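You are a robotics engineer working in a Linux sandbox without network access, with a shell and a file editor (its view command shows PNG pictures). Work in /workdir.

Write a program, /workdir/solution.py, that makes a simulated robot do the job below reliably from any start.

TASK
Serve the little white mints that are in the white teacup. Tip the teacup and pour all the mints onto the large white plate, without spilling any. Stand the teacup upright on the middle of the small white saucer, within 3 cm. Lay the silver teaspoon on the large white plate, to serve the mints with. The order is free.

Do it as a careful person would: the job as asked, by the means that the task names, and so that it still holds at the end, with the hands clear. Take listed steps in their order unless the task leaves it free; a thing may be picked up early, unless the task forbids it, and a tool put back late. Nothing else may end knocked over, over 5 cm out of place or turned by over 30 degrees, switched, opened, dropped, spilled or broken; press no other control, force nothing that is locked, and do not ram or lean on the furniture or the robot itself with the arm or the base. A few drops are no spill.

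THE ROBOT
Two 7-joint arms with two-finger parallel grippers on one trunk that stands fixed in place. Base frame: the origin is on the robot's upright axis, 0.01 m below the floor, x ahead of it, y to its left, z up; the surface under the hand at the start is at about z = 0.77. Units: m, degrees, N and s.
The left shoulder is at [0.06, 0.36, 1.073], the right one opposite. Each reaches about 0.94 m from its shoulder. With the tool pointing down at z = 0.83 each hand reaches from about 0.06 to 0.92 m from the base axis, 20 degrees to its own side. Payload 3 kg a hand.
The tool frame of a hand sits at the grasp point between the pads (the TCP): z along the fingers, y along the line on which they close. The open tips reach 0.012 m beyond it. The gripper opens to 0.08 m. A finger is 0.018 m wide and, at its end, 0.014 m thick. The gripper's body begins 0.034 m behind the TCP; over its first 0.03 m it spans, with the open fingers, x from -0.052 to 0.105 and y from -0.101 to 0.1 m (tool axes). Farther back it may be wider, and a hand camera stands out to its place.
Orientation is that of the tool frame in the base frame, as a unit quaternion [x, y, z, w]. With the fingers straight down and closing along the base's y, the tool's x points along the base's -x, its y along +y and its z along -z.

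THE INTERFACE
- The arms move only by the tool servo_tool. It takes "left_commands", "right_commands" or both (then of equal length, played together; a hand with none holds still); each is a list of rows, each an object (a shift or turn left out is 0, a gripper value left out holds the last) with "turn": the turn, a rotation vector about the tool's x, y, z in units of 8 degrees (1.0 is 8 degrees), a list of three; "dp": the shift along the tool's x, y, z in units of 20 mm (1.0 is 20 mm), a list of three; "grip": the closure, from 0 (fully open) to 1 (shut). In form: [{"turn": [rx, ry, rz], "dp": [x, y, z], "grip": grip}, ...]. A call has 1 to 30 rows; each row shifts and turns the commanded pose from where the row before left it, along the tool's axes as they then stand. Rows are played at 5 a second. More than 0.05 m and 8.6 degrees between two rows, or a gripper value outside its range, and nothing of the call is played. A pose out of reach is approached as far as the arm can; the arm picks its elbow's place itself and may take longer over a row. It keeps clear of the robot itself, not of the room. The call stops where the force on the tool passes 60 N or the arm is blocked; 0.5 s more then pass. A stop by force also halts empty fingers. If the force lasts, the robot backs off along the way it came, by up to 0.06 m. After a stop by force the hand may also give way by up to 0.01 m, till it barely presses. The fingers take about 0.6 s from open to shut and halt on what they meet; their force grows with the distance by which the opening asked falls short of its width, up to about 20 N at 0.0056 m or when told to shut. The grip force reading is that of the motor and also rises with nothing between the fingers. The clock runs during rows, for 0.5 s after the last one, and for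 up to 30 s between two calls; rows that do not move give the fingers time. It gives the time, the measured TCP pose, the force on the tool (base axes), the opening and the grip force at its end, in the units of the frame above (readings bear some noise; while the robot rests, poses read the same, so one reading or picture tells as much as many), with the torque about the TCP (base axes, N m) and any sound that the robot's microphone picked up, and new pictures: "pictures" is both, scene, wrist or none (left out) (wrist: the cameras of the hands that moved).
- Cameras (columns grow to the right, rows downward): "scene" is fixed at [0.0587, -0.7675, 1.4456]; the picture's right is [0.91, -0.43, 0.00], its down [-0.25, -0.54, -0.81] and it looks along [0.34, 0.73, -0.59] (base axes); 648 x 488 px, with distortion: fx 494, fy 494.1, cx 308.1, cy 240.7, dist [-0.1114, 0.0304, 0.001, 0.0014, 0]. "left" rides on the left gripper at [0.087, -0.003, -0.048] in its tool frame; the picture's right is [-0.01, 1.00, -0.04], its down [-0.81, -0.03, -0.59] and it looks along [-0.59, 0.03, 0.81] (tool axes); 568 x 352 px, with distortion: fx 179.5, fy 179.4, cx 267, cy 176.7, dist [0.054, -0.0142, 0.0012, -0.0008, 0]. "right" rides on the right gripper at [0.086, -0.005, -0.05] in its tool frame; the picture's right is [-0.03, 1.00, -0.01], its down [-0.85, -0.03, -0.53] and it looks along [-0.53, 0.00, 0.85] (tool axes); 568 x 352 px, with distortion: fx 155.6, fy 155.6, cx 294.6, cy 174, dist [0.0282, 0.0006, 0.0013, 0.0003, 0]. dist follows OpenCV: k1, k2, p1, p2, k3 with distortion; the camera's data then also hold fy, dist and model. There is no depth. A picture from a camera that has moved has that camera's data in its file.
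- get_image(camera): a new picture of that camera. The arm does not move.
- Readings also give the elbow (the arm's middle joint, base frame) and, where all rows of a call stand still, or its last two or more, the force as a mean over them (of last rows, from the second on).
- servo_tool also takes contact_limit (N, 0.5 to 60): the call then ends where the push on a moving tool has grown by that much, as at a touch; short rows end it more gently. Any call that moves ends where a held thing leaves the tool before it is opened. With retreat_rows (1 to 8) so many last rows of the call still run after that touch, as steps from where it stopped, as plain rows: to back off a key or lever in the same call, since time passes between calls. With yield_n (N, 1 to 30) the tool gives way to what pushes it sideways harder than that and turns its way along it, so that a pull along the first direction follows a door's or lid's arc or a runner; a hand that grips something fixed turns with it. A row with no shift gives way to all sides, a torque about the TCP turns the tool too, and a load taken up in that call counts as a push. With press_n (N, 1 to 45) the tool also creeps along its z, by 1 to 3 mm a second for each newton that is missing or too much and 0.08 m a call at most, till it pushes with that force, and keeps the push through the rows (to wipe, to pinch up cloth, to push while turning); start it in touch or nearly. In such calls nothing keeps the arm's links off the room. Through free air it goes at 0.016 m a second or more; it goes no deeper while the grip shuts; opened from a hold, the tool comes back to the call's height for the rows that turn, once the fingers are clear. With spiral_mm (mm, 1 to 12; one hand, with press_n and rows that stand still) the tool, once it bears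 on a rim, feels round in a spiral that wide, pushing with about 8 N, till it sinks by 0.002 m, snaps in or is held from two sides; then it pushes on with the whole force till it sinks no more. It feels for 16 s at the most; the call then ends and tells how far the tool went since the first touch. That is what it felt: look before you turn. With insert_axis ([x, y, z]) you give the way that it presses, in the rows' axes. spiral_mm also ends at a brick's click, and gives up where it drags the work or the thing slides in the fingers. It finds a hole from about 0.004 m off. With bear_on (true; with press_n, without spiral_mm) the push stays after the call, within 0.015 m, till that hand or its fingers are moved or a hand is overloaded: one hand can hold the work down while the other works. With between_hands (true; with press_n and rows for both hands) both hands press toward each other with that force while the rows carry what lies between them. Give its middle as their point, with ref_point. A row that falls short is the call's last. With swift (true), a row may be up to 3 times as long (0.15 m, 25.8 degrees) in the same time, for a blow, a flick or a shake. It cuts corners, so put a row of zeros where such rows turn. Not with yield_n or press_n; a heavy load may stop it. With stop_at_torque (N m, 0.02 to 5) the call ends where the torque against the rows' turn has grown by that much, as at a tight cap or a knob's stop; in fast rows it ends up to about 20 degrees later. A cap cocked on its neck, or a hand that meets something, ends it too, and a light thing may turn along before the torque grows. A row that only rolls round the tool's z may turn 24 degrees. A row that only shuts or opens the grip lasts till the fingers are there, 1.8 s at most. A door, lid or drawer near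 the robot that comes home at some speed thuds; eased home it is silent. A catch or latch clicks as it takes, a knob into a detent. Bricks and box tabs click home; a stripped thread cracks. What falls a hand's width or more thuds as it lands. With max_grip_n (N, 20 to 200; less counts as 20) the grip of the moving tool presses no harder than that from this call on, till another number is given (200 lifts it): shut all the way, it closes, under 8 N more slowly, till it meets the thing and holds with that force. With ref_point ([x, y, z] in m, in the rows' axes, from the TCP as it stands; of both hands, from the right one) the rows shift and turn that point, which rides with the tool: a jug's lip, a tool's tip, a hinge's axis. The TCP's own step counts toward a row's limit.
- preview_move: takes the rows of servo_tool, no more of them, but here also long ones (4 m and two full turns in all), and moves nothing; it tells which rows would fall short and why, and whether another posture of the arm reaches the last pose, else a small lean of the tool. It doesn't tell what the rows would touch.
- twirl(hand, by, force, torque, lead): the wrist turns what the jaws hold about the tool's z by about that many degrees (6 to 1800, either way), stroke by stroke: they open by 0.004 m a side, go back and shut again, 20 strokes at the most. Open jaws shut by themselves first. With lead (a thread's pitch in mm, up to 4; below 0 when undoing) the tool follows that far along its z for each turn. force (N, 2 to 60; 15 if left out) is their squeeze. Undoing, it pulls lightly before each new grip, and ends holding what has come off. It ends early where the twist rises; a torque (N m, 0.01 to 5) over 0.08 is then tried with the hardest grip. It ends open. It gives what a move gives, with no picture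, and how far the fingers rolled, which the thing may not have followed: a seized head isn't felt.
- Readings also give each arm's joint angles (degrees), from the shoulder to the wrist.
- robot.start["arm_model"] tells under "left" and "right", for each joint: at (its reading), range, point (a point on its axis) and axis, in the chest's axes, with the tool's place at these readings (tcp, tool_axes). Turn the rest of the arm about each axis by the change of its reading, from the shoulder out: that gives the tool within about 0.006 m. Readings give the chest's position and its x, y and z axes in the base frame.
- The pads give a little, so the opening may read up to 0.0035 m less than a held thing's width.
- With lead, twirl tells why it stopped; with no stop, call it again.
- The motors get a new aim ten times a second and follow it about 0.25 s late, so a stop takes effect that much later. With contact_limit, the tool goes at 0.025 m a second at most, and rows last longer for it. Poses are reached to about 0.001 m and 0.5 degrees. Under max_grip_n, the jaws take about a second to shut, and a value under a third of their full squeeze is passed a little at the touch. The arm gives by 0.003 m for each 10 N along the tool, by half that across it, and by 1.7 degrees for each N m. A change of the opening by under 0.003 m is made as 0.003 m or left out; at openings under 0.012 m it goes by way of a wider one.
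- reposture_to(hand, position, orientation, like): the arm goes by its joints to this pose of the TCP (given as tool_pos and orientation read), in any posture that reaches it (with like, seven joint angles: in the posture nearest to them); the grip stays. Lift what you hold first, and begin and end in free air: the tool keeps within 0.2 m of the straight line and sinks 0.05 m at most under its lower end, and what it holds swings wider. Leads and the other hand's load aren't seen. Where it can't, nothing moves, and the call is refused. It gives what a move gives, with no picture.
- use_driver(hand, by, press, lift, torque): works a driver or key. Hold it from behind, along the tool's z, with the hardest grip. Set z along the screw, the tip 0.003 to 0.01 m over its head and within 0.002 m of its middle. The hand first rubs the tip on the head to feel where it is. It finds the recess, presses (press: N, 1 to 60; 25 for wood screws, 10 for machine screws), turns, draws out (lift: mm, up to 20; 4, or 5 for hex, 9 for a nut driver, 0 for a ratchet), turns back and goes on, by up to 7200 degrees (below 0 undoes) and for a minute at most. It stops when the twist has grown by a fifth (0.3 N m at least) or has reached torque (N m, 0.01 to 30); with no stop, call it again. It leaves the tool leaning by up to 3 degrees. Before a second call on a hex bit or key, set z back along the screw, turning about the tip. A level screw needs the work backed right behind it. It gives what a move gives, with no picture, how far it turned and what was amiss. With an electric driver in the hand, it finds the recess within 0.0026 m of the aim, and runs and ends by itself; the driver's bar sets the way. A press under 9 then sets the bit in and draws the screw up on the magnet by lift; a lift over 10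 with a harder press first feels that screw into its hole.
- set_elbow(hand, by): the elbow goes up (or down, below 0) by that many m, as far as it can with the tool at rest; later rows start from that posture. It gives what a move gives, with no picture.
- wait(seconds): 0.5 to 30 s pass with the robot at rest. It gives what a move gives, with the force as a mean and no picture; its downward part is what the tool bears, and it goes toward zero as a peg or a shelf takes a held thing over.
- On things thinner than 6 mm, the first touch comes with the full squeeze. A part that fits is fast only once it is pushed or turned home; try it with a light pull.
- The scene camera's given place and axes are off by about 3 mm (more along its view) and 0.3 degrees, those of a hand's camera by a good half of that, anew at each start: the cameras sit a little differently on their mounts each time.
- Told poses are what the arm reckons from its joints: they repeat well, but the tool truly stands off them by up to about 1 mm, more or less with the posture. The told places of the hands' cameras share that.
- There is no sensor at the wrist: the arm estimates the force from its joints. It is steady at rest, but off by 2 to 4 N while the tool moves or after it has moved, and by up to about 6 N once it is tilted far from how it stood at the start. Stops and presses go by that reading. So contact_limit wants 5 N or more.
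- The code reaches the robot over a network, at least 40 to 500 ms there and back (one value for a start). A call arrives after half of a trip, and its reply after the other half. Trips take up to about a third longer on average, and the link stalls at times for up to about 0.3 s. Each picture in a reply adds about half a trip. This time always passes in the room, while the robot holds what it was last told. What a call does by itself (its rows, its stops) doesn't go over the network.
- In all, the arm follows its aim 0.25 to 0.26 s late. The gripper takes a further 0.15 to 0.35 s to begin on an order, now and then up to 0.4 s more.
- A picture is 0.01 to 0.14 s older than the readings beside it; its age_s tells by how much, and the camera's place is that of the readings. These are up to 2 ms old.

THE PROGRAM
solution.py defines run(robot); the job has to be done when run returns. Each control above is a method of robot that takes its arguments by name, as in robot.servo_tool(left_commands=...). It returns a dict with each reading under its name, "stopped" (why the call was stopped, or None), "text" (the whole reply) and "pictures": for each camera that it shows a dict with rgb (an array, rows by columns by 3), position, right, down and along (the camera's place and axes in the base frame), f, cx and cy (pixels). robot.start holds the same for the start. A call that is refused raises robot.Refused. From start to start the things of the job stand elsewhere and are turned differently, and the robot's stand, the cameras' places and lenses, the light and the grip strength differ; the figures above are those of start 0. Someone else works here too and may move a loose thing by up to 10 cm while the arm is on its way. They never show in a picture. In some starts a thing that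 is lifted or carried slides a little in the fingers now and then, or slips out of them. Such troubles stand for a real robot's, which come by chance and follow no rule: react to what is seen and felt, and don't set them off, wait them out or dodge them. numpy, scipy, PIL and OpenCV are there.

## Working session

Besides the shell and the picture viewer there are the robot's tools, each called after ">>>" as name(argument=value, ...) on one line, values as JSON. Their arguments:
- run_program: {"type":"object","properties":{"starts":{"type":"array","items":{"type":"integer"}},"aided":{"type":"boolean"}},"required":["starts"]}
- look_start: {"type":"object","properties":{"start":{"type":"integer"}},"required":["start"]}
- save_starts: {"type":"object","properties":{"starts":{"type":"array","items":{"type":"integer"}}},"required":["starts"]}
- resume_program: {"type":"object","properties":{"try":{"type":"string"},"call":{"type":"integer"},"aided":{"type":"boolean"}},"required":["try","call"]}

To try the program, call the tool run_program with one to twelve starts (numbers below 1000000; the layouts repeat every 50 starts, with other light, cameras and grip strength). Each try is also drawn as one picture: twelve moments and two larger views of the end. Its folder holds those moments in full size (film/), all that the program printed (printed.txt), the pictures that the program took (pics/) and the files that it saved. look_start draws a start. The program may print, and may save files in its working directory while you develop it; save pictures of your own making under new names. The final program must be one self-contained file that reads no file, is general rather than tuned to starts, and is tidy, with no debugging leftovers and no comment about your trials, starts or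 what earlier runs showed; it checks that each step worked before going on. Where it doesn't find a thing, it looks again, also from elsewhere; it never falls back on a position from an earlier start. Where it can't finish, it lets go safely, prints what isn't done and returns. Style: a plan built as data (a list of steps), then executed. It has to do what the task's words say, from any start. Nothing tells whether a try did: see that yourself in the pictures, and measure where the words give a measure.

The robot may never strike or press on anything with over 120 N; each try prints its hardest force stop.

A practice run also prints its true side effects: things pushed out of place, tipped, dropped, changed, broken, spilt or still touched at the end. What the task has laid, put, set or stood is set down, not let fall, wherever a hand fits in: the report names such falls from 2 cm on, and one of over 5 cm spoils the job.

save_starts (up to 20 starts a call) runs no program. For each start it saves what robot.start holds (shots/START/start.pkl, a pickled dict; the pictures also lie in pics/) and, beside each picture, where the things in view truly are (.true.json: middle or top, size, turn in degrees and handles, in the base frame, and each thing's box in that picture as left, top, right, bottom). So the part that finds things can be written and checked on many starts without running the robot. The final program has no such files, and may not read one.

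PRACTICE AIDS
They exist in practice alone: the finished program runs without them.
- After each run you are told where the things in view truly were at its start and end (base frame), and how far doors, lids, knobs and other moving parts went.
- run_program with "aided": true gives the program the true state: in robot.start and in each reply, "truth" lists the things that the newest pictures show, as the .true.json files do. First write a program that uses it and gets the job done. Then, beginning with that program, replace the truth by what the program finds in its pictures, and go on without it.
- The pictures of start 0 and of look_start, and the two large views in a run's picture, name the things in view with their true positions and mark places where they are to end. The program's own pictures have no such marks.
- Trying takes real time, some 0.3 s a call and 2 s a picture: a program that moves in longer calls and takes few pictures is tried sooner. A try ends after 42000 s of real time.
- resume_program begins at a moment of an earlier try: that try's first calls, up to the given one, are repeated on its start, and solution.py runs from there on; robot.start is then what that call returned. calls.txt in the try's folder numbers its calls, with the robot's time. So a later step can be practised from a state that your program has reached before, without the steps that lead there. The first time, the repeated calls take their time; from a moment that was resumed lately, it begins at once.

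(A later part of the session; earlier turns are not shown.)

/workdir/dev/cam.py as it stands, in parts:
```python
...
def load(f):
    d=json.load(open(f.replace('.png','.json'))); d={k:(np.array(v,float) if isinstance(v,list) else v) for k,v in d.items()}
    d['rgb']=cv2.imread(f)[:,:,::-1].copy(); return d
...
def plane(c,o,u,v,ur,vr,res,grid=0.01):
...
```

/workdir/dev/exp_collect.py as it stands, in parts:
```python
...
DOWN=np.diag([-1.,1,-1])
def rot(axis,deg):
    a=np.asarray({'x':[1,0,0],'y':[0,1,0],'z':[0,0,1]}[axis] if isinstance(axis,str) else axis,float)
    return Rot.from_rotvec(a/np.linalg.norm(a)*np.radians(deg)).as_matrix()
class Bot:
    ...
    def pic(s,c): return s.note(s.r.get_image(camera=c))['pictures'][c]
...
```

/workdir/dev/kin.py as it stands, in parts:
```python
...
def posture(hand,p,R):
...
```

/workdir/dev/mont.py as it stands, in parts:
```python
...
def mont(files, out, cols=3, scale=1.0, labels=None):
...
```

>>> run_program(starts=[10,11,12,13,14,15,16,17,18,19], aided=true)

```text
start 10: the program ran to its end; ended at 40 s after 35 calls; force stops 0; side effects: none; picture: runs/007_start10/film.png
truly, at the start (base frame, m): teacup middle [0.354, -0.172, 0.789], turned -152.0 degrees; side plate middle [0.323, -0.426, 0.768], turned -75.0 degrees; saucer top [0.402, 0.17, 0.764], turned -28.0 degrees; teaspoon middle [0.76, 0.159, 0.765], turned 77.0 degrees; saucer middle [0.402, 0.17, 0.768], turned -28.0 degrees; tumbler middle [0.625, 0.118, 0.804], turned 81.0 degrees; tea timer middle [0.717, 0.032, 0.816], turned 111.0 degrees; mug middle [0.656, 0.265, 0.805], turned -142.0 degrees; poetry book middle [0.637, -0.526, 0.79], turned 91.0 degrees
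truly, at the end (base frame, m): teacup middle [0.354, -0.172, 0.789], turned -152.0 degrees; side plate middle [0.323, -0.426, 0.768], turned -75.0 degrees; saucer top [0.402, 0.17, 0.764], turned -28.0 degrees; teaspoon middle [0.76, 0.159, 0.765], turned 77.0 degrees; tea timer middle [0.717, 0.032, 0.816], turned 111.0 degrees; sugar bowl lid middle [0.872, 0.128, 0.834], turned 90.0 degrees; tumbler middle [0.625, 0.118, 0.804], turned 81.0 degrees; sugar bowl middle [0.872, 0.128, 0.79], turned 90.0 degrees; mug middle [0.656, 0.265, 0.805], turned -142.0 degrees; teapot lid middle [0.966, 0.281, 0.887], turned 122.0 degrees; lid middle [1.024, 0.064, 0.865], turned 69.0 degrees; teapot middle [0.968, 0.278, 0.817], turned 122.0 degrees; milk jug middle [0.796, 0.395, 0.808], turned -175.0 degrees; tea tin middle [1.024, 0.064, 0.814], turned 69.0 degrees; poetry book middle [0.637, -0.526, 0.79], turned 91.0 degrees; mug middle [0.674, 0.461, 0.805], turned 95.0 degrees
truly, parts that move: kettle lid turns from 0 (shut) to 82 (open) degrees: -0 at the start, -0 to -0 on the way, -0 at the end

start 11: the program ran to its end; ended at 31 s after 35 calls; force stops 0; side effects: none; picture: runs/007_start11/film.png
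truly, at the start (base frame, m): teacup middle [0.667, -0.153, 0.789], turned 29.0 degrees; side plate middle [0.457, -0.519, 0.768], turned 54.0 degrees; saucer top [0.44, 0.192, 0.764], turned 168.0 degrees; teaspoon middle [0.813, 0.123, 0.765], turned 100.0 degrees; poetry book middle [0.684, -0.498, 0.791], turned 83.0 degrees; tumbler middle [0.73, 0.091, 0.804], turned 78.0 degrees; tea timer middle [0.778, -0.043, 0.822], turned 75.0 degrees; travel book middle [0.684, -0.498, 0.77], turned 96.0 degrees; saucer middle [0.44, 0.192, 0.768], turned 168.0 degrees
truly, at the end (base frame, m): teacup middle [0.667, -0.153, 0.789], turned 29.0 degrees; side plate middle [0.457, -0.519, 0.768], turned 54.0 degrees; saucer top [0.44, 0.192, 0.764], turned 168.0 degrees; teaspoon middle [0.813, 0.123, 0.765], turned 100.0 degrees; tumbler middle [0.73, 0.091, 0.804], turned 78.0 degrees; tea timer middle [0.778, -0.043, 0.822], turned 75.0 degrees; mug middle [0.798, 0.261, 0.806], turned -159.0 degrees; sugar bowl lid middle [0.974, 0.092, 0.834], turned 75.0 degrees; sugar bowl middle [0.974, 0.092, 0.791], turned 75.0 degrees; milk jug middle [0.867, 0.361, 0.808], turned 156.0 degrees; saucer middle [0.44, 0.192, 0.768], turned 168.0 degrees; mug middle [0.722, 0.418, 0.806], turned -177.0 degrees; teapot lid middle [1.026, 0.285, 0.887], turned 121.0 degrees; poetry book middle [0.684, -0.498, 0.791], turned 83.0 degrees; lid middle [1.095, 0.057, 0.865], turned 110.0 degrees; teapot middle [1.028, 0.282, 0.818], turned 121.0 degrees
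truly, parts that move: kettle lid turns from 0 (shut) to 82 (open) degrees: -0 at the start, -0 to -0 on the way, -0 at the end

start 12: the program ran to its end; ended at 44 s after 35 calls; force stops 0; side effects: none; picture: runs/007_start12/film.png
truly, at the start (base frame, m): teacup middle [0.619, -0.096, 0.792], turned 22.0 degrees; side plate middle [0.376, -0.326, 0.771], turned -177.0 degrees; saucer top [0.351, 0.02, 0.767], turned -135.0 degrees; teaspoon middle [0.796, 0.266, 0.768], turned -92.0 degrees; poetry book middle [0.603, -0.446, 0.793], turned 69.0 degrees; travel book middle [0.603, -0.446, 0.773], turned 82.0 degrees; saucer middle [0.351, 0.02, 0.771], turned -135.0 degrees; tea timer middle [0.73, 0.033, 0.82], turned 80.0 degrees; tumbler middle [0.623, 0.269, 0.807], turned 111.0 degrees
truly, at the end (base frame, m): teacup middle [0.619, -0.096, 0.792], turned 22.0 degrees; side plate middle [0.376, -0.326, 0.771], turned -177.0 degrees; saucer top [0.351, 0.02, 0.767], turned -135.0 degrees; teaspoon middle [0.796, 0.266, 0.768], turned -92.0 degrees; sugar bowl lid middle [0.886, 0.197, 0.837], turned 54.0 degrees; tea timer middle [0.73, 0.033, 0.82], turned 80.0 degrees; tumbler middle [0.623, 0.269, 0.807], turned 111.0 degrees; sugar bowl middle [0.886, 0.197, 0.794], turned 54.0 degrees; mug middle [0.696, 0.362, 0.809], turned 168.0 degrees; lid middle [0.987, 0.137, 0.868], turned 59.0 degrees; teapot lid middle [0.931, 0.402, 0.89], turned 154.0 degrees; tea tin middle [0.987, 0.137, 0.818], turned 59.0 degrees; teapot middle [0.934, 0.401, 0.82], turned 154.0 degrees; poetry book middle [0.603, -0.446, 0.793], turned 69.0 degrees; mug middle [0.655, 0.499, 0.809], turned 99.0 degrees; travel book middle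 [0.603, -0.446, 0.773], turned 82.0 degrees
truly, parts that move: kettle lid turns from 0 (shut) to 82 (open) degrees: -0 at the start, -0 to -0 on the way, -0 at the end

start 13: the program ran to its end; ended at 33 s after 35 calls; force stops 0; side effects: none; picture: runs/007_start13/film.png
truly, at the start (base frame, m): teacup middle [0.676, -0.067, 0.795], turned 111.0 degrees; side plate middle [0.434, -0.337, 0.774], turned -23.0 degrees; saucer top [0.48, 0.213, 0.77], turned 138.0 degrees; teaspoon middle [0.755, 0.194, 0.771], turned 125.0 degrees; tumbler middle [0.641, 0.138, 0.81], turned 65.0 degrees; tea timer middle [0.759, 0.092, 0.822], turned 98.0 degrees; saucer middle [0.48, 0.213, 0.774], turned 138.0 degrees; sugar bowl lid middle [0.859, 0.222, 0.84], turned 108.0 degrees; poetry book middle [0.694, -0.437, 0.796], turned 74.0 degrees; travel book middle [0.694, -0.437, 0.776], turned 87.0 degrees; mug middle [0.72, 0.388, 0.811], turned -159.0 degrees; sugar bowl middle [0.859, 0.222, 0.796], turned 108.0 degrees
truly, at the end (base frame, m): teacup middle [0.676, -0.067, 0.795], turned 111.0 degrees; side plate middle [0.434, -0.337, 0.774], turned -23.0 degrees; saucer top [0.48, 0.213, 0.77], turned 138.0 degrees; teaspoon middle [0.755, 0.194, 0.771], turned 125.0 degrees; tea timer middle [0.759, 0.092, 0.822], turned 98.0 degrees; tumbler middle [0.641, 0.138, 0.81], turned 65.0 degrees; sugar bowl lid middle [0.859, 0.222, 0.84], turned 108.0 degrees; sugar bowl middle [0.859, 0.222, 0.796], turned 108.0 degrees; lid middle [0.997, 0.176, 0.871], turned 112.0 degrees; mug middle [0.72, 0.388, 0.811], turned -159.0 degrees; tea tin middle [0.997, 0.176, 0.82], turned 112.0 degrees; saucer middle [0.48, 0.213, 0.774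], turned 138.0 degrees; teapot lid middle [0.956, 0.408, 0.893], turned 81.0 degrees; poetry book middle [0.694, -0.437, 0.796], turned 74.0 degrees; teapot middle [0.956, 0.404, 0.823], turned 81.0 degrees; travel book middle [0.694, -0.437, 0.776], turned 87.0 degrees
truly, parts that move: kettle lid turns from 0 (shut) to 82 (open) degrees: -0 at the start, -0 to -0 on the way, -0 at the end

start 14: the program ran to its end; ended at 30 s after 35 calls; force stops 0; side effects: none; picture: runs/007_start14/film.png
truly, at the start (base frame, m): teacup middle [0.715, 0.013, 0.788], turned 47.0 degrees; side plate middle [0.468, -0.41, 0.767], turned -5.0 degrees; saucer top [0.378, 0.274, 0.763], turned -139.0 degrees; teaspoon middle [0.734, 0.293, 0.764], turned -85.0 degrees; poetry book middle [0.727, -0.339, 0.789], turned 112.0 degrees; tea timer middle [0.786, 0.174, 0.818], turned 97.0 degrees; tumbler middle [0.645, 0.269, 0.803], turned 103.0 degrees; travel book middle [0.727, -0.339, 0.769], turned 125.0 degrees; sugar bowl lid middle [0.851, 0.303, 0.833], turned 81.0 degrees; sugar bowl middle [0.851, 0.303, 0.79], turned 81.0 degrees; mug middle [0.719, 0.446, 0.805], turned -107.0 degrees
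truly, at the end (base frame, m): teacup middle [0.715, 0.013, 0.788], turned 47.0 degrees; side plate middle [0.468, -0.41, 0.767], turned -5.0 degrees; saucer top [0.378, 0.274, 0.763], turned -139.0 degrees; teaspoon middle [0.734, 0.293, 0.764], turned -85.0 degrees; tea timer middle [0.786, 0.174, 0.818], turned 97.0 degrees; sugar bowl lid middle [0.851, 0.303, 0.833], turned 81.0 degrees; tumbler middle [0.645, 0.269, 0.803], turned 103.0 degrees; sugar bowl middle [0.851, 0.303, 0.79], turned 81.0 degrees; mug middle [0.719, 0.446, 0.805], turned -107.0 degrees; lid middle [1.048, 0.34, 0.864], turned 86.0 degrees; tea tin middle [1.048, 0.34, 0.814], turned 86.0 degrees; teapot lid middle [0.957, 0.529, 0.886], turned 174.0 degrees; mug middle [0.597, 0.545, 0.805], turned 129.0 degrees; wooden tray middle [0.994, -0.013, 0.787], turned 97.0 degrees; teapot middle [0.961, 0.529, 0.816], turned 174.0 degrees; milk jug middle [0.71, 0.596, 0.807], turned 180.0 degrees
truly, parts that move: kettle lid turns from 0 (shut) to 82 (open) degrees: -0 at the start, -0 to -0 on the way, -0 at the end

start 15: the program ran to its end; ended at 33 s after 35 calls; force stops 0; side effects: none; picture: runs/007_start15/film.png
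truly, at the start (base frame, m): teacup middle [0.626, -0.097, 0.789], turned -80.0 degrees; side plate middle [0.403, -0.41, 0.768], turned 101.0 degrees; saucer top [0.458, 0.242, 0.764], turned 33.0 degrees; teaspoon middle [0.742, 0.32, 0.765], turned 92.0 degrees; tea timer middle [0.721, 0.106, 0.817], turned 52.0 degrees; tumbler middle [0.609, 0.236, 0.804], turned 140.0 degrees; poetry book middle [0.708, -0.398, 0.79], turned 81.0 degrees; travel book middle [0.708, -0.398, 0.769], turned 94.0 degrees; saucer middle [0.458, 0.242, 0.768], turned 33.0 degrees; sugar bowl lid middle [0.879, 0.254, 0.834], turned 105.0 degrees; sugar bowl middle [0.879, 0.254, 0.79], turned 105.0 degrees
truly, at the end (base frame, m): teacup middle [0.626, -0.097, 0.789], turned -80.0 degrees; side plate middle [0.403, -0.41, 0.768], turned 101.0 degrees; saucer top [0.458, 0.242, 0.764], turned 33.0 degrees; teaspoon middle [0.742, 0.32, 0.765], turned 92.0 degrees; sugar bowl lid middle [0.879, 0.254, 0.834], turned 105.0 degrees; sugar bowl middle [0.879, 0.254, 0.79], turned 105.0 degrees; tea timer middle [0.721, 0.106, 0.817], turned 52.0 degrees; tumbler middle [0.609, 0.236, 0.804], turned 140.0 degrees; mug middle [0.725, 0.452, 0.805], turned -134.0 degrees; teapot lid middle [0.894, 0.48, 0.887], turned 69.0 degrees; lid middle [1.01, 0.313, 0.865], turned 114.0 degrees; teapot middle [0.893, 0.477, 0.817], turned 69.0 degrees; tea tin middle [1.01, 0.313, 0.814], turned 114.0 degrees; milk jug middle [0.73, 0.566, 0.808], turned -158.0 degrees; saucer middle [0.458, 0.242, 0.768], turned 33.0 degrees; poetry book middle [0.708, -0.398, 0.79], turned 81.0 degrees
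truly, parts that move: kettle lid turns from 0 (shut) to 82 (open) degrees: -0 at the start, -0 to -0 on the way, -0 at the end

start 16: the program ran to its end; ended at 35 s after 35 calls; force stops 0; side effects: none; picture: runs/007_start16/film.png
truly, at the start (base frame, m): teacup middle [0.386, 0.025, 0.793], turned 129.0 degrees; side plate middle [0.315, -0.259, 0.772], turned 100.0 degrees; saucer top [0.36, 0.24, 0.768], turned 161.0 degrees; teaspoon middle [0.784, 0.366, 0.769], turned 76.0 degrees; tumbler middle [0.58, 0.312, 0.808], turned 139.0 degrees; tea timer middle [0.76, 0.202, 0.824], turned 40.0 degrees; poetry book middle [0.652, -0.298, 0.794], turned 28.0 degrees; saucer middle [0.36, 0.24, 0.772], turned 161.0 degrees; travel book middle [0.652, -0.298, 0.774], turned 41.0 degrees; mug middle [0.672, 0.471, 0.81], turned 159.0 degrees; sugar bowl lid middle [0.863, 0.267, 0.838], turned 54.0 degrees; sugar bowl middle [0.863, 0.267, 0.795], turned 54.0 degrees
truly, at the end (base frame, m): teacup middle [0.386, 0.025, 0.793], turned 129.0 degrees; side plate middle [0.315, -0.259, 0.772], turned 100.0 degrees; saucer top [0.36, 0.24, 0.768], turned 161.0 degrees; teaspoon middle [0.784, 0.366, 0.769], turned 76.0 degrees; sugar bowl lid middle [0.863, 0.267, 0.838], turned 54.0 degrees; tea timer middle [0.76, 0.202, 0.824], turned 40.0 degrees; sugar bowl middle [0.863, 0.267, 0.795], turned 54.0 degrees; mug middle [0.672, 0.471, 0.81], turned 159.0 degrees; lid middle [0.985, 0.263, 0.869], turned 111.0 degrees; tumbler middle [0.58, 0.312, 0.808], turned 139.0 degrees; tea tin middle [0.985, 0.263, 0.819], turned 111.0 degrees; teapot lid middle [1.017, 0.447, 0.891], turned 118.0 degrees; milk jug middle [0.812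, 0.566, 0.812], turned 165.0 degrees; teapot middle [1.018, 0.444, 0.822], turned 118.0 degrees; mug middle [0.695, 0.598, 0.81], turned 98.0 degrees; poetry book middle [0.652, -0.298, 0.794], turned 28.0 degrees
truly, parts that move: spray bottle trigger turns from 0 (shut) to 20 (open) degrees: -0 at the start, -0 to -0 on the way, -0 at the end

start 17: the program ran to its end; ended at 30 s after 35 calls; force stops 0; side effects: none; picture: runs/007_start17/film.png
truly, at the start (base frame, m): teacup middle [0.663, -0.101, 0.798], turned -21.0 degrees; side plate middle [0.397, -0.416, 0.777], turned 172.0 degrees; saucer top [0.471, 0.131, 0.773], turned 82.0 degrees; teaspoon middle [0.759, 0.263, 0.774], turned 88.0 degrees; poetry book middle [0.65, -0.442, 0.798], turned 56.0 degrees; travel book middle [0.65, -0.442, 0.778], turned 69.0 degrees; saucer middle [0.471, 0.131, 0.777], turned 82.0 degrees
truly, at the end (base frame, m): teacup middle [0.663, -0.101, 0.798], turned -21.0 degrees; side plate middle [0.397, -0.416, 0.777], turned 172.0 degrees; saucer top [0.471, 0.131, 0.773], turned 82.0 degrees; teaspoon middle [0.759, 0.263, 0.774], turned 88.0 degrees; sugar bowl lid middle [0.894, 0.237, 0.843], turned 149.0 degrees; tea timer middle [0.708, 0.071, 0.826], turned 37.0 degrees; tumbler middle [0.62, 0.187, 0.813], turned 43.0 degrees; mug middle [0.654, 0.346, 0.814], turned -173.0 degrees; sugar bowl middle [0.894, 0.237, 0.799], turned 149.0 degrees; lid middle [1.013, 0.155, 0.874], turned 99.0 degrees; teapot lid middle [0.968, 0.386, 0.896], turned 97.0 degrees; milk jug middle [0.759, 0.479, 0.817], turned -175.0 degrees; teapot middle [0.968, 0.383, 0.826], turned 97.0 degrees; tea tin middle [1.013, 0.155, 0.823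], turned 99.0 degrees; saucer middle [0.471, 0.131, 0.777], turned 82.0 degrees; poetry book middle [0.65, -0.442, 0.798], turned 56.0 degrees
truly, parts that move: kettle lid turns from 0 (shut) to 82 (open) degrees: -0 at the start, -0 to -0 on the way, -0 at the end

start 18: the program ran to its end; ended at 33 s after 35 calls; force stops 0; side effects: none; picture: runs/007_start18/film.png
truly, at the start (base frame, m): teacup middle [0.646, 0.056, 0.8], turned -169.0 degrees; side plate middle [0.408, -0.225, 0.779], turned -142.0 degrees; saucer top [0.439, 0.2, 0.775], turned 150.0 degrees; teaspoon middle [0.703, 0.215, 0.776], turned -101.0 degrees; tumbler middle [0.606, 0.257, 0.815], turned 109.0 degrees; mug middle [0.623, 0.368, 0.817], turned -147.0 degrees; poetry book middle [0.666, -0.426, 0.801], turned 65.0 degrees; saucer middle [0.439, 0.2, 0.779], turned 150.0 degrees; tea timer middle [0.75, 0.085, 0.827], turned 106.0 degrees; sugar bowl lid middle [0.801, 0.195, 0.845], turned 72.0 degrees; travel book middle [0.666, -0.426, 0.781], turned 78.0 degrees; sugar bowl middle [0.801, 0.195, 0.802], turned 72.0 degrees
truly, at the end (base frame, m): teacup middle [0.646, 0.056, 0.8], turned -169.0 degrees; side plate middle [0.408, -0.225, 0.779], turned -142.0 degrees; saucer top [0.439, 0.2, 0.775], turned 150.0 degrees; teaspoon middle [0.703, 0.215, 0.776], turned -101.0 degrees; tea timer middle [0.75, 0.085, 0.827], turned 106.0 degrees; sugar bowl lid middle [0.801, 0.195, 0.845], turned 72.0 degrees; sugar bowl middle [0.801, 0.195, 0.802], turned 72.0 degrees; tumbler middle [0.606, 0.257, 0.815], turned 109.0 degrees; lid middle [0.994, 0.214, 0.876], turned 44.0 degrees; mug middle [0.623, 0.368, 0.817], turned -147.0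 degrees; teapot lid middle [0.886, 0.39, 0.898], turned 103.0 degrees; tea tin middle [0.994, 0.214, 0.826], turned 44.0 degrees; teapot middle [0.887, 0.386, 0.829], turned 103.0 degrees; poetry book middle [0.666, -0.426, 0.801], turned 65.0 degrees; saucer middle [0.439, 0.2, 0.779], turned 150.0 degrees; wooden tray middle [0.945, -0.105, 0.799], turned 92.0 degrees
truly, parts that move: kettle lid turns from 0 (shut) to 82 (open) degrees: -0 at the start, -0 to -0 on the way, -0 at the end

start 19: the program ran to its end; ended at 29 s after 35 calls; force stops 0; side effects: none; picture: runs/007_start19/film.png
truly, at the start (base frame, m): teacup middle [0.619, -0.244, 0.793], turned -37.0 degrees; side plate middle [0.409, -0.082, 0.772], turned -146.0 degrees; saucer top [0.407, 0.276, 0.768], turned 6.0 degrees; teaspoon middle [0.77, 0.201, 0.769], turned 87.0 degrees; saucer middle [0.407, 0.276, 0.772], turned 6.0 degrees; tumbler middle [0.602, 0.153, 0.808], turned 93.0 degrees; mug middle [0.655, 0.268, 0.809], turned -134.0 degrees; tea timer middle [0.687, 0.052, 0.82], turned 78.0 degrees; mug middle [0.622, 0.497, 0.809], turned 156.0 degrees; poetry book middle [0.685, -0.464, 0.794], turned 65.0 degrees; travel book middle [0.685, -0.464, 0.774], turned 78.0 degrees
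truly, at the end (base frame, m): teacup middle [0.619, -0.244, 0.793], turned -37.0 degrees; side plate middle [0.409, -0.082, 0.772], turned -146.0 degrees; saucer top [0.407, 0.276, 0.768], turned 6.0 degrees; teaspoon middle [0.77, 0.201, 0.769], turned 87.0 degrees; tea timer middle [0.687, 0.052, 0.82], turned 78.0 degrees; sugar bowl lid middle [0.859, 0.171, 0.838], turned 89.0 degrees; mug middle [0.655, 0.268, 0.809], turned -134.0 degrees; tumbler middle [0.602, 0.153, 0.808], turned 93.0 degrees; sugar bowl middle [0.859, 0.171, 0.794], turned 89.0 degrees; lid middle [0.975, 0.164, 0.869], turned 94.0 degrees; tea tin middle [0.975, 0.164, 0.818], turned 94.0 degrees; milk jug middle [0.76, 0.457, 0.812], turned -156.0 degrees; teapot lid middle [0.994, 0.377, 0.891], turned 54.0 degrees; teapot middle [0.992, 0.374, 0.821], turned 54.0 degrees; poetry book middle [0.685, -0.464, 0.794], turned 65.0 degrees; mug middle [0.622, 0.497, 0.809], turned 156.0 degrees
truly, parts that move: kettle lid turns from 0 (shut) to 82 (open) degrees: -0 at the start, -0 to -0 on the way, -0 at the end
```

```bash
cd /workdir; mkdir -p data; for d in runs/006_* runs/007_*; do n=${d##*start}; cp $d/data.pkl data/$n.pkl; done; ls data | wc -l; df -h . | tail -1; cat > dev/data.py <<'E'
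import pickle, numpy as np
def get(n):
    D=pickle.load(open(f'/workdir/data/{n}.pkl','rb')); T={}
    for k in('survey','cup','spoon'):
        for p in D[k]:
            for t in p['truth']:
                if 'centre' in t and 'foot_top_z' in t: T[(t['name'],tuple(t['centre']))]=t
    D['things']=list(T.values()); D['T']={t['name']:t for t in T.values()}
    D['z0']=D['T']['teacup']['foot_top_z'][0]
    a=np.radians(D['T']['teacup']['yaw']); D['cupxy']=np.array(D['T']['teacup']['centre'][:2])-.013*np.array([np.cos(a),np.sin(a)])
    return D
E
cd dev; python3 - <<'E'
from data import *; from cam import *; from mont import *
S={}
ims=[]
for n in range(20):
    D=get(n)
    for t in D['things']: S.setdefault(t['name'],[]).append(list(t['size'])+[t['foot_top_z'][1]-D['z0']]+t['centre'][:2])
    s=D['T']['teaspoon']['centre']
    ims.append(plane(D['spoon'][2],s,[0,-1,0],[1,0,0],(-.17,.17),(-.15,.15),.001,0))
for k,v in S.items(): print(k,len(v),np.min(v,0).round(3),np.max(v,0).round(3))
mont(ims,'../tmp/a.jpg',5,labels=range(20))
E
```

```text
20
/dev/vda        252G  2.1G   80G   3% /
teacup 20 [ 0.112  0.086  0.062  0.062  0.354 -0.28 ] [0.112 0.086 0.062 0.062 0.715 0.086]
side plate 20 [ 0.2    0.197  0.02   0.02   0.315 -0.519] [ 0.2    0.197  0.02   0.02   0.488 -0.082]
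teaspoon 20 [0.14  0.029 0.014 0.014 0.573 0.08 ] [0.14  0.029 0.014 0.015 0.836 0.366]
milk jug 20 [0.115 0.075 0.1   0.1   0.71  0.326] [0.115 0.075 0.1   0.1   0.906 0.596]
tea timer 20 [ 0.052  0.052  0.115  0.115  0.687 -0.048] [0.057 0.057 0.128 0.129 0.786 0.202]
mug 40 [0.116 0.078 0.095 0.095 0.565 0.21 ] [0.116 0.078 0.095 0.095 0.798 0.598]
teapot lid 20 [0.086 0.086 0.04  0.149 0.886 0.244] [0.086 0.086 0.04  0.149 1.092 0.529]
teapot 20 [0.253 0.14  0.119 0.118 0.887 0.241] [0.253 0.14  0.119 0.119 1.093 0.529]
kettle 14 [0.219 0.156 0.196 0.211 0.811 0.517] [0.219 0.156 0.196 0.212 0.957 0.728]
sugar bowl lid 20 [0.078 0.078 0.036 0.094 0.801 0.033] [0.078 0.078 0.036 0.094 0.974 0.303]
water jug 14 [0.175 0.119 0.21  0.21  0.554 0.602] [0.175 0.119 0.21  0.21  0.747 0.803]
tumbler 20 [0.08  0.078 0.092 0.092 0.552 0.056] [0.08  0.078 0.092 0.092 0.73  0.316]
sugar bowl 20 [0.089 0.089 0.065 0.065 0.801 0.033] [0.089 0.089 0.065 0.065 0.974 0.303]
poetry book 20 [ 0.116  0.176  0.017  0.039  0.6   -0.576] [ 0.124  0.189  0.018  0.042  0.784 -0.298]
travel book 20 [ 0.13   0.195  0.022  0.022  0.6   -0.576] [ 0.14   0.209  0.024  0.024  0.784 -0.298]
lid 40 [ 0.082  0.082  0.018  0.104  0.863 -0.677] [0.202 0.202 0.034 0.117 1.095 0.34 ]
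biscuit tin 17 [ 0.196  0.196  0.085  0.085  0.863 -0.677] [ 0.196  0.196  0.085  0.085  0.975 -0.429]
saucer 20 [ 0.15   0.148  0.02   0.02   0.326 -0.103] [0.15  0.148 0.02  0.02  0.48  0.308]
tea tin 20 [0.074 0.074 0.113 0.113 0.961 0.054] [0.074 0.074 0.113 0.113 1.095 0.34 ]
wooden tray 19 [ 0.426  0.288  0.057  0.057  0.908 -0.272] [ 0.457  0.31   0.061  0.061  0.994 -0.013]
kettle base 3 [0.179 0.179 0.023 0.023 0.897 0.506] [0.179 0.179 0.023 0.023 0.986 0.547]
spray bottle 2 [ 0.111  0.058  0.27   0.27   0.915 -0.706] [ 0.111  0.058  0.27   0.27   0.97  -0.675]
```

View /workdir/tmp/a.jpg

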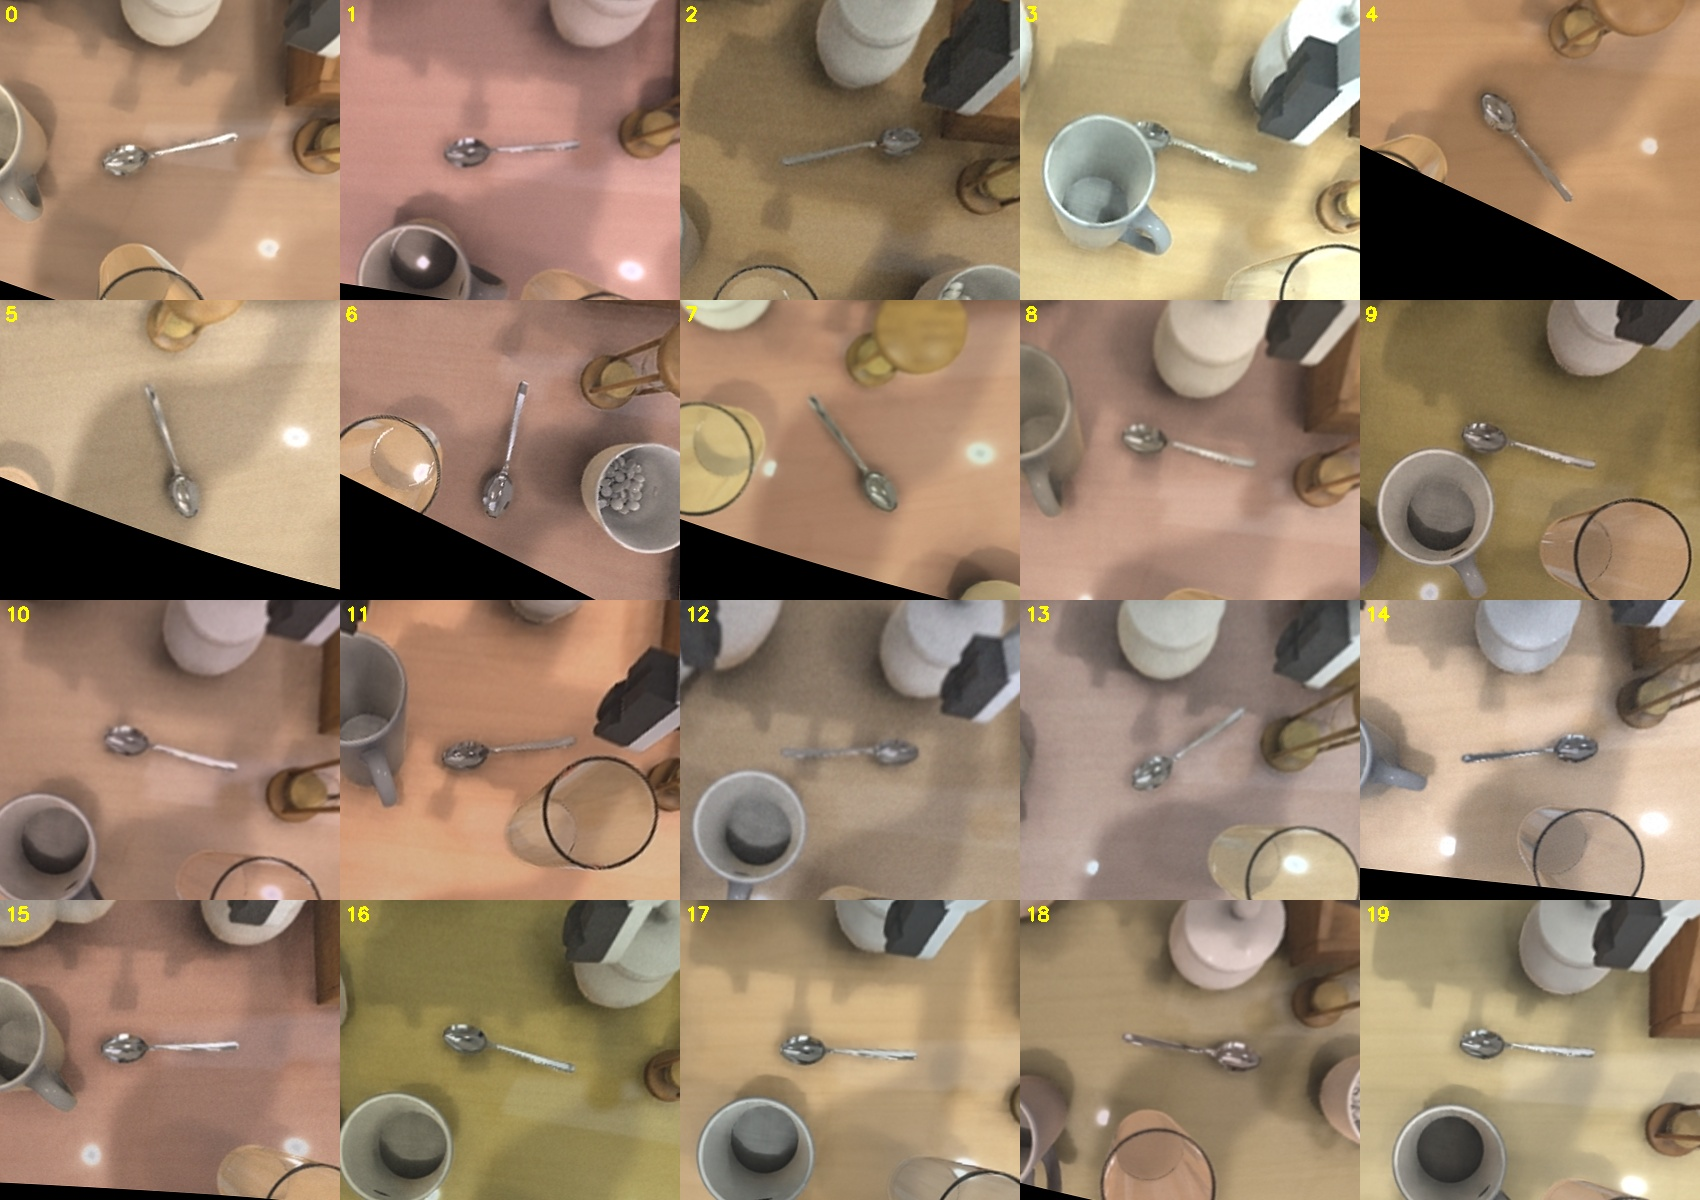

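```bash
cd /workdir/dev; cat > truthmap.py <<'E'
import numpy as np
from scipy import ndimage as ndi
def tmap(things,z0,X,Y,skip=('teaspoon',)):
    H=np.zeros(X.shape)
    for t in things:
        n=t['name']
        if n in skip: continue
        a=np.radians(t['yaw']); u=(X-t['centre'][0])*np.cos(a)+(Y-t['centre'][1])*np.sin(a); v=-(X-t['centre'][0])*np.sin(a)+(Y-t['centre'][1])*np.cos(a)
        L,W,_=t['size']; top=t['foot_top_z'][1]-z0; h=np.zeros(X.shape)
        if n in('mug','teacup','milk jug','kettle','water jug'):
            r=W/2; off=(L-W)/2 if n in('mug','teacup') else (L-W)/3
            h[(abs(v)<.006)&(u<L/2)&(u>-L/2)]=top*.86; h[np.hypot(u+off,v)<r]=top
        elif n=='teapot':
            h[(abs(v)<.008)&(abs(u)<L/2)]=top; h[np.hypot(u,v)<W/2]=top*.85
        elif n=='sugar bowl lid':
            r=np.hypot(u,v); h[r<.039]=(.08-.012*(r/.039)**2)[r<.039]; h[r<.009]=top
        elif n=='sugar bowl':
            r=np.hypot(u,v); h[r<.0445]=.045; h[r<.039]=top
        elif n=='wooden tray':
            h[(abs(u)<L/2)&(abs(v)<W/2)]=.04; h[(abs(u)<L/2)&(abs(u)>L/2-.012)&(abs(v)<W/2-.03)]=top
        elif 'book' in n or n in('tea tin','spray bottle') or (n=='lid' and L<.1): h[(abs(u)<L/2)&(abs(v)<W/2)]=top
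        else: h[np.hypot(u,v)<L/2]=top
        H=np.maximum(H,h)
    return H
E
cat > feas.py <<'E'
from data import *; from truthmap import *; from kin import *
import itertools
def box(x,y,z,s=.008):
    g=[np.linspace(a,b,max(2,int(np.ceil((b-a)/s))+1)) for a,b in(x,y,z)]
    P=np.stack(np.meshgrid(*g,indexing='ij'),-1); m=np.ones(P.shape[:3],bool); m[1:-1,1:-1,1:-1]=False; return P[m]
HP=np.vstack([box((-.02,.02),(-.102,.102),(-.1,-.034),.012),box((-.055,-.03),(-.018,.018),(-.08,-.04),.02),box((.075,.11),(-.018,.018),(-.08,-.045),.02),box((-.04,.04),(-.04,.04),(-.2,-.1),.02)])
X,Y=np.meshgrid(np.arange(.35,1.1,.004),np.arange(-.2,.65,.004),indexing='ij'); Z=np.arange(0,.24,.004)
for n in range(20):
    D=get(n); H=tmap(D['things'],D['z0'],X,Y,('teaspoon','teacup'))
    occ=Z[None,None]<=H[...,None]; F=(ndi.distance_transform_edt(~occ)-ndi.distance_transform_edt(occ))*.004-.002
    sp=D['T']['teaspoon']; res=[]
    for s,dy,pit,rol,flip in itertools.product((-.04,-.025,-.01,.005),(-40,-30,-20,-10,0,10,20,30,40),(-30,-15,0,15,30),(-10,0,10),(0,180)):
        R=rot('z',sp['yaw']+dy+flip)@rot('x',rol)@rot('y',pit)@DOWN; Q=HP@R.T
        for lat in(-.024,-.012,0,.012,.024):
            p=np.array(sp['centre'])+s*U(sp['yaw'])+lat*U(sp['yaw']+dy+90); p[2]=.015
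            i=np.round((Q+p-[.35,-.2,0])/.004).astype(int).clip(0,np.array(F.shape)-1)
            c=F[i[:,0],i[:,1],i[:,2]].min()
            res.append((min(c,.02)*1000-abs(s)*100-abs(dy)*.1-abs(pit)*.08-abs(rol)*.2-abs(lat)*150,round(c*1000),s,dy,pit,rol,flip,lat,p,R))
    res.sort(key=lambda r:-r[0]); plain=max(r[1] for r in res if r[3]==r[4]==r[5]==r[7]==0 and r[2]>-.02)
    for r in res:
        d,q=posture('left',r[8]+[0,0,D['z0']],r[9])
        if d<.705: break
    print(n,'plain',plain,'best',r[1:8],round(d,3),q.round())
E
time python3 feas.py
```

```text
0 plain -6 best (27, 0.005, 30, 0, 0, 0, 0) 0.607 [-19.  47.  92.  41.]
1 plain 16 best (21, 0.005, 10, 0, 0, 180, 0) 0.619 [-8. 50. 88. 41.]
2 plain -32 best (22, -0.01, 30, 30, 0, 180, 0) 0.657 [-19.  61.  75.  24.]
3 plain 2 best (14, -0.01, 10, 0, -10, 0, 0) 0.699 [-18.  70.  54.  46.]
4 plain 7 best (21, -0.025, 0, 0, 0, 0, 0) 0.475 [-27.  31. 125.  25.]
5 plain 30 best (28, 0.005, 0, 0, 0, 180, 0) 0.516 [-21.  35. 116.  29.]
6 plain -22 best (25, -0.01, -30, 0, 0, 180, 0.024) 0.556 [-28.  41. 106.  34.]
7 plain 14 best (26, 0.005, 0, -15, 0, 180, 0) 0.513 [-18.  37. 116.  21.]
8 plain -34 best (21, -0.01, -40, 15, 10, 180, 0.012) 0.61 [-12.  51.  91.  22.]
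9 plain -25 best (9, -0.04, -40, 0, 0, 180, -0.012) 0.667 [-15.  59.  71.  50.]
10 plain -27 best (18, -0.025, -40, 0, 0, 180, 0) 0.649 [-18.  55.  78.  46.]
11 plain -38 best (9, 0.005, -20, 30, 0, 0, 0) 0.705 [-11.  72.  50.  63.]
12 plain 11 best (21, -0.01, 10, 0, 0, 180, 0) 0.659 [-7. 57. 74. 49.]
13 plain -20 best (6, 0.005, 20, 0, 0, 0, -0.012) 0.633 [-12.  52.  84.  44.]
14 plain -35 best (6, 0.005, -40, 0, 0, 0, 0) 0.598 [-6. 47. 95. 38.]
15 plain 11 best (26, 0.005, 0, 0, 0, 0, 0.024) 0.578 [ -3.  44. 100.  36.]
16 plain 10 best (26, 0.005, 10, 0, 0, 0, 0) 0.643 [ 1. 54. 80. 46.]
17 plain -10 best (27, 0.005, 30, 0, 0, 0, -0.012) 0.633 [-7. 52. 84. 45.]
18 plain -35 best (8, -0.01, 40, 0, 0, 0, 0) 0.577 [-12.  43. 101.  37.]
19 plain -32 best (16, 0.005, 40, 0, 0, 0, 0.024) 0.63 [-14.  52.  85.  44.]
real	0m13.570s
user	0m12.909s
sys	0m0.668s
```

```bash
cd /workdir
cd dev; cat > vis.py <<'E'
import numpy as np, cv2
from scipy import ndimage as ndi
def unit(v): return v/np.linalg.norm(v,axis=-1,keepdims=True)
def blur(a,s): return cv2.GaussianBlur(a,(0,0),s)
def corners(x,y,z): return np.array([[a,b,c] for a in x for b in y for c in z])
class View:
    ZOOM=1.5
    def __init__(s,pic,tool=None,opening=.08):
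        s.eye=np.array(pic['position'],float); s.axes=np.array([pic['right'],pic['down'],pic['along']],float)
        K=np.array([[pic['f'],0,pic['cx']],[0,pic.get('fy',pic['f']),pic['cy']],[0,0,1]])
        s.K=np.diag([s.ZOOM,s.ZOOM,1])@K; h,w=(int(n*s.ZOOM) for n in pic['rgb'].shape[:2])
        mx,my=cv2.initUndistortRectifyMap(K,np.array(pic.get('dist',[0]*5),float),None,s.K,(w,h),cv2.CV_32FC1)
        rgb=pic['rgb'].astype(np.float32)
        s.rgb=cv2.remap(rgb,mx,my,cv2.INTER_CUBIC,borderMode=cv2.BORDER_REPLICATE).clip(0,255)
        ok=((mx>1)&(my>1)&(mx<rgb.shape[1]-2)&(my<rgb.shape[0]-2)).astype(np.uint8)
        if tool is not None:
            g=opening/2
            for sg in(1,-1):
                for b in (((-.011,.011),(sg*(g-.002),sg*(g+.015)),(-.008,.014)),):
                    cv2.fillConvexPoly(ok,cv2.convexHull(s.project(tool[0]+corners(*b)@tool[1].T).astype(np.int32)),0)
                P=np.vstack([corners((-.012,.012),(sg*(g),sg*(g+.016)),(-.004,)),corners((-.014,.014),(sg*(g+.004),sg*(g+.03)),(-.036,))])
                cv2.fillConvexPoly(ok,cv2.convexHull(s.project(tool[0]+P@tool[1].T).astype(np.int32)),0)
            cv2.fillConvexPoly(ok,cv2.convexHull(s.project(tool[0]+corners((-.022,.022),(-.105,.105),(-.032,-.06))@tool[1].T).astype(np.int32)),0)
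        s.ok=ok.astype(np.float32)
        lg=np.log(s.rgb+20); lum=lg.mean(2)
        ch=np.dstack([blur(lum,1.0),2*blur(lg[...,0]-lg[...,2],1.6)*.7,2*blur(lg[...,1]-lum,1.6)])
        gx,gy=cv2.Sobel(ch,cv2.CV_32F,1,0)/8,cv2.Sobel(ch,cv2.CV_32F,0,1)/8
        a,b=(gx*gx-gy*gy).sum(2),(2*gx*gy).sum(2); m=np.sqrt(np.hypot(a,b)); th=np.arctan2(b,a)/2
        dx,dy=np.cos(th),np.sin(th); u,v=np.meshgrid(np.arange(w,dtype=np.float32),np.arange(h,dtype=np.float32))
        side=np.maximum(*[cv2.remap(m,u+k*dx,v+k*dy,cv2.INTER_LINEAR) for k in(-1,1)])
        s.noise=max(np.median(m)*4,.008)
        e=(m>=side)*m*m/(m*m+s.noise**2)*s.ok
        s.m=m; s.gx=gx; s.gy=gy; s.e=e
        x,y=(u-s.K[0,2])/s.K[0,0],(v-s.K[1,2])/s.K[1,1]
        n=np.dstack([dx,dy,-(dx*x+dy*y)])@s.axes; ang=2*np.arctan2(n[...,1],n[...,0])
        steep=-(unit(np.dstack([x,y,np.ones_like(x)]))@s.axes)[...,2]
        wt=np.clip((steep-.5)/.3,0,1)*s.ok
        f=blur(np.dstack([e*np.cos(ang),e*np.sin(ang)]).astype(np.float32),1.2)*2.8
        s.field=np.dstack([f*wt[...,None],wt]).astype(np.float32)
    def project(s,P):
        q=(np.asarray(P)-s.eye)@s.axes.T@s.K.T
        return q[...,:2]/np.maximum(q[...,2:],1e-3)
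    def onto(s,img,grid,z):
        H=s.K@s.axes@np.array([[0,grid.step,grid.lo[0]-s.eye[0]],[grid.step,0,grid.lo[1]-s.eye[1]],[0,0,z-s.eye[2]]])
        return cv2.warpPerspective(img,H,grid.shape[::-1],flags=cv2.INTER_LINEAR|cv2.WARP_INVERSE_MAP)
class Grid:
    def __init__(s,lo,hi,step):
        s.lo=np.array(lo[:2],float); s.step=step; s.shape=tuple(int(n) for n in np.ceil((np.array(hi[:2])-s.lo)/step))
        s.xy=s.lo+np.moveaxis(np.indices(s.shape),0,-1)*step
def fuse(views,grid,z,least=2.):
    t=sum(v.onto(v.field,grid,z) for v in views)
    return t[...,:2]/np.maximum(t[...,2:],least),t[...,2]
def views(D,key): return [View(p,p['tool'],p['opening']) for p in D[key]]
E
cat > t1.py <<'E'
from vis import *; from data import *; from truthmap import *; from mont import *
import time,sys
ims=[]
for n in map(int,sys.argv[1:]):
    D=get(n); t=time.time(); V=views(D,'survey')+views(D,'spoon')+views(D,'cup'); print(time.time()-t,[round(v.noise,3) for v in V[:2]])
    g=Grid((.25,-.6),(1.0,.55),.002); hs=np.arange(0,.17,.003)
    F=[]
    for h in hs:
        f,w=fuse(V,g,D['z0']+h); f=blur(f,1.0); F.append(np.hypot(f[...,0],f[...,1])*w/(w+1.5))
    F=np.array(F); print(time.time()-t)
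    best=F.max(0); H=hs[F.argmax(0)]
    col=lambda H:cv2.applyColorMap((H/.15*255).clip(0,255).astype(np.uint8),cv2.COLORMAP_TURBO)
    a=(col(H)*np.clip((best-.15)/.15,0,1)[...,None]).astype(np.uint8)
    ims+=[x[::-1,::-1] for x in(a,np.dstack([(best*400).clip(0,255).astype(np.uint8)]*3),col(tmap(D['things'],D['z0'],g.xy[...,0],g.xy[...,1])))]
mont(ims,'../tmp/a.jpg',3)
E
python3 t1.py 8 12 3
```

```text
2.3438568115234375 [np.float32(0.025), np.float32(0.036)]
4.933369874954224
2.222304105758667 [np.float32(0.029), np.float32(0.03)]
4.801886320114136
1.803086519241333 [np.float32(0.023), np.float32(0.028)]
4.409132242202759
```

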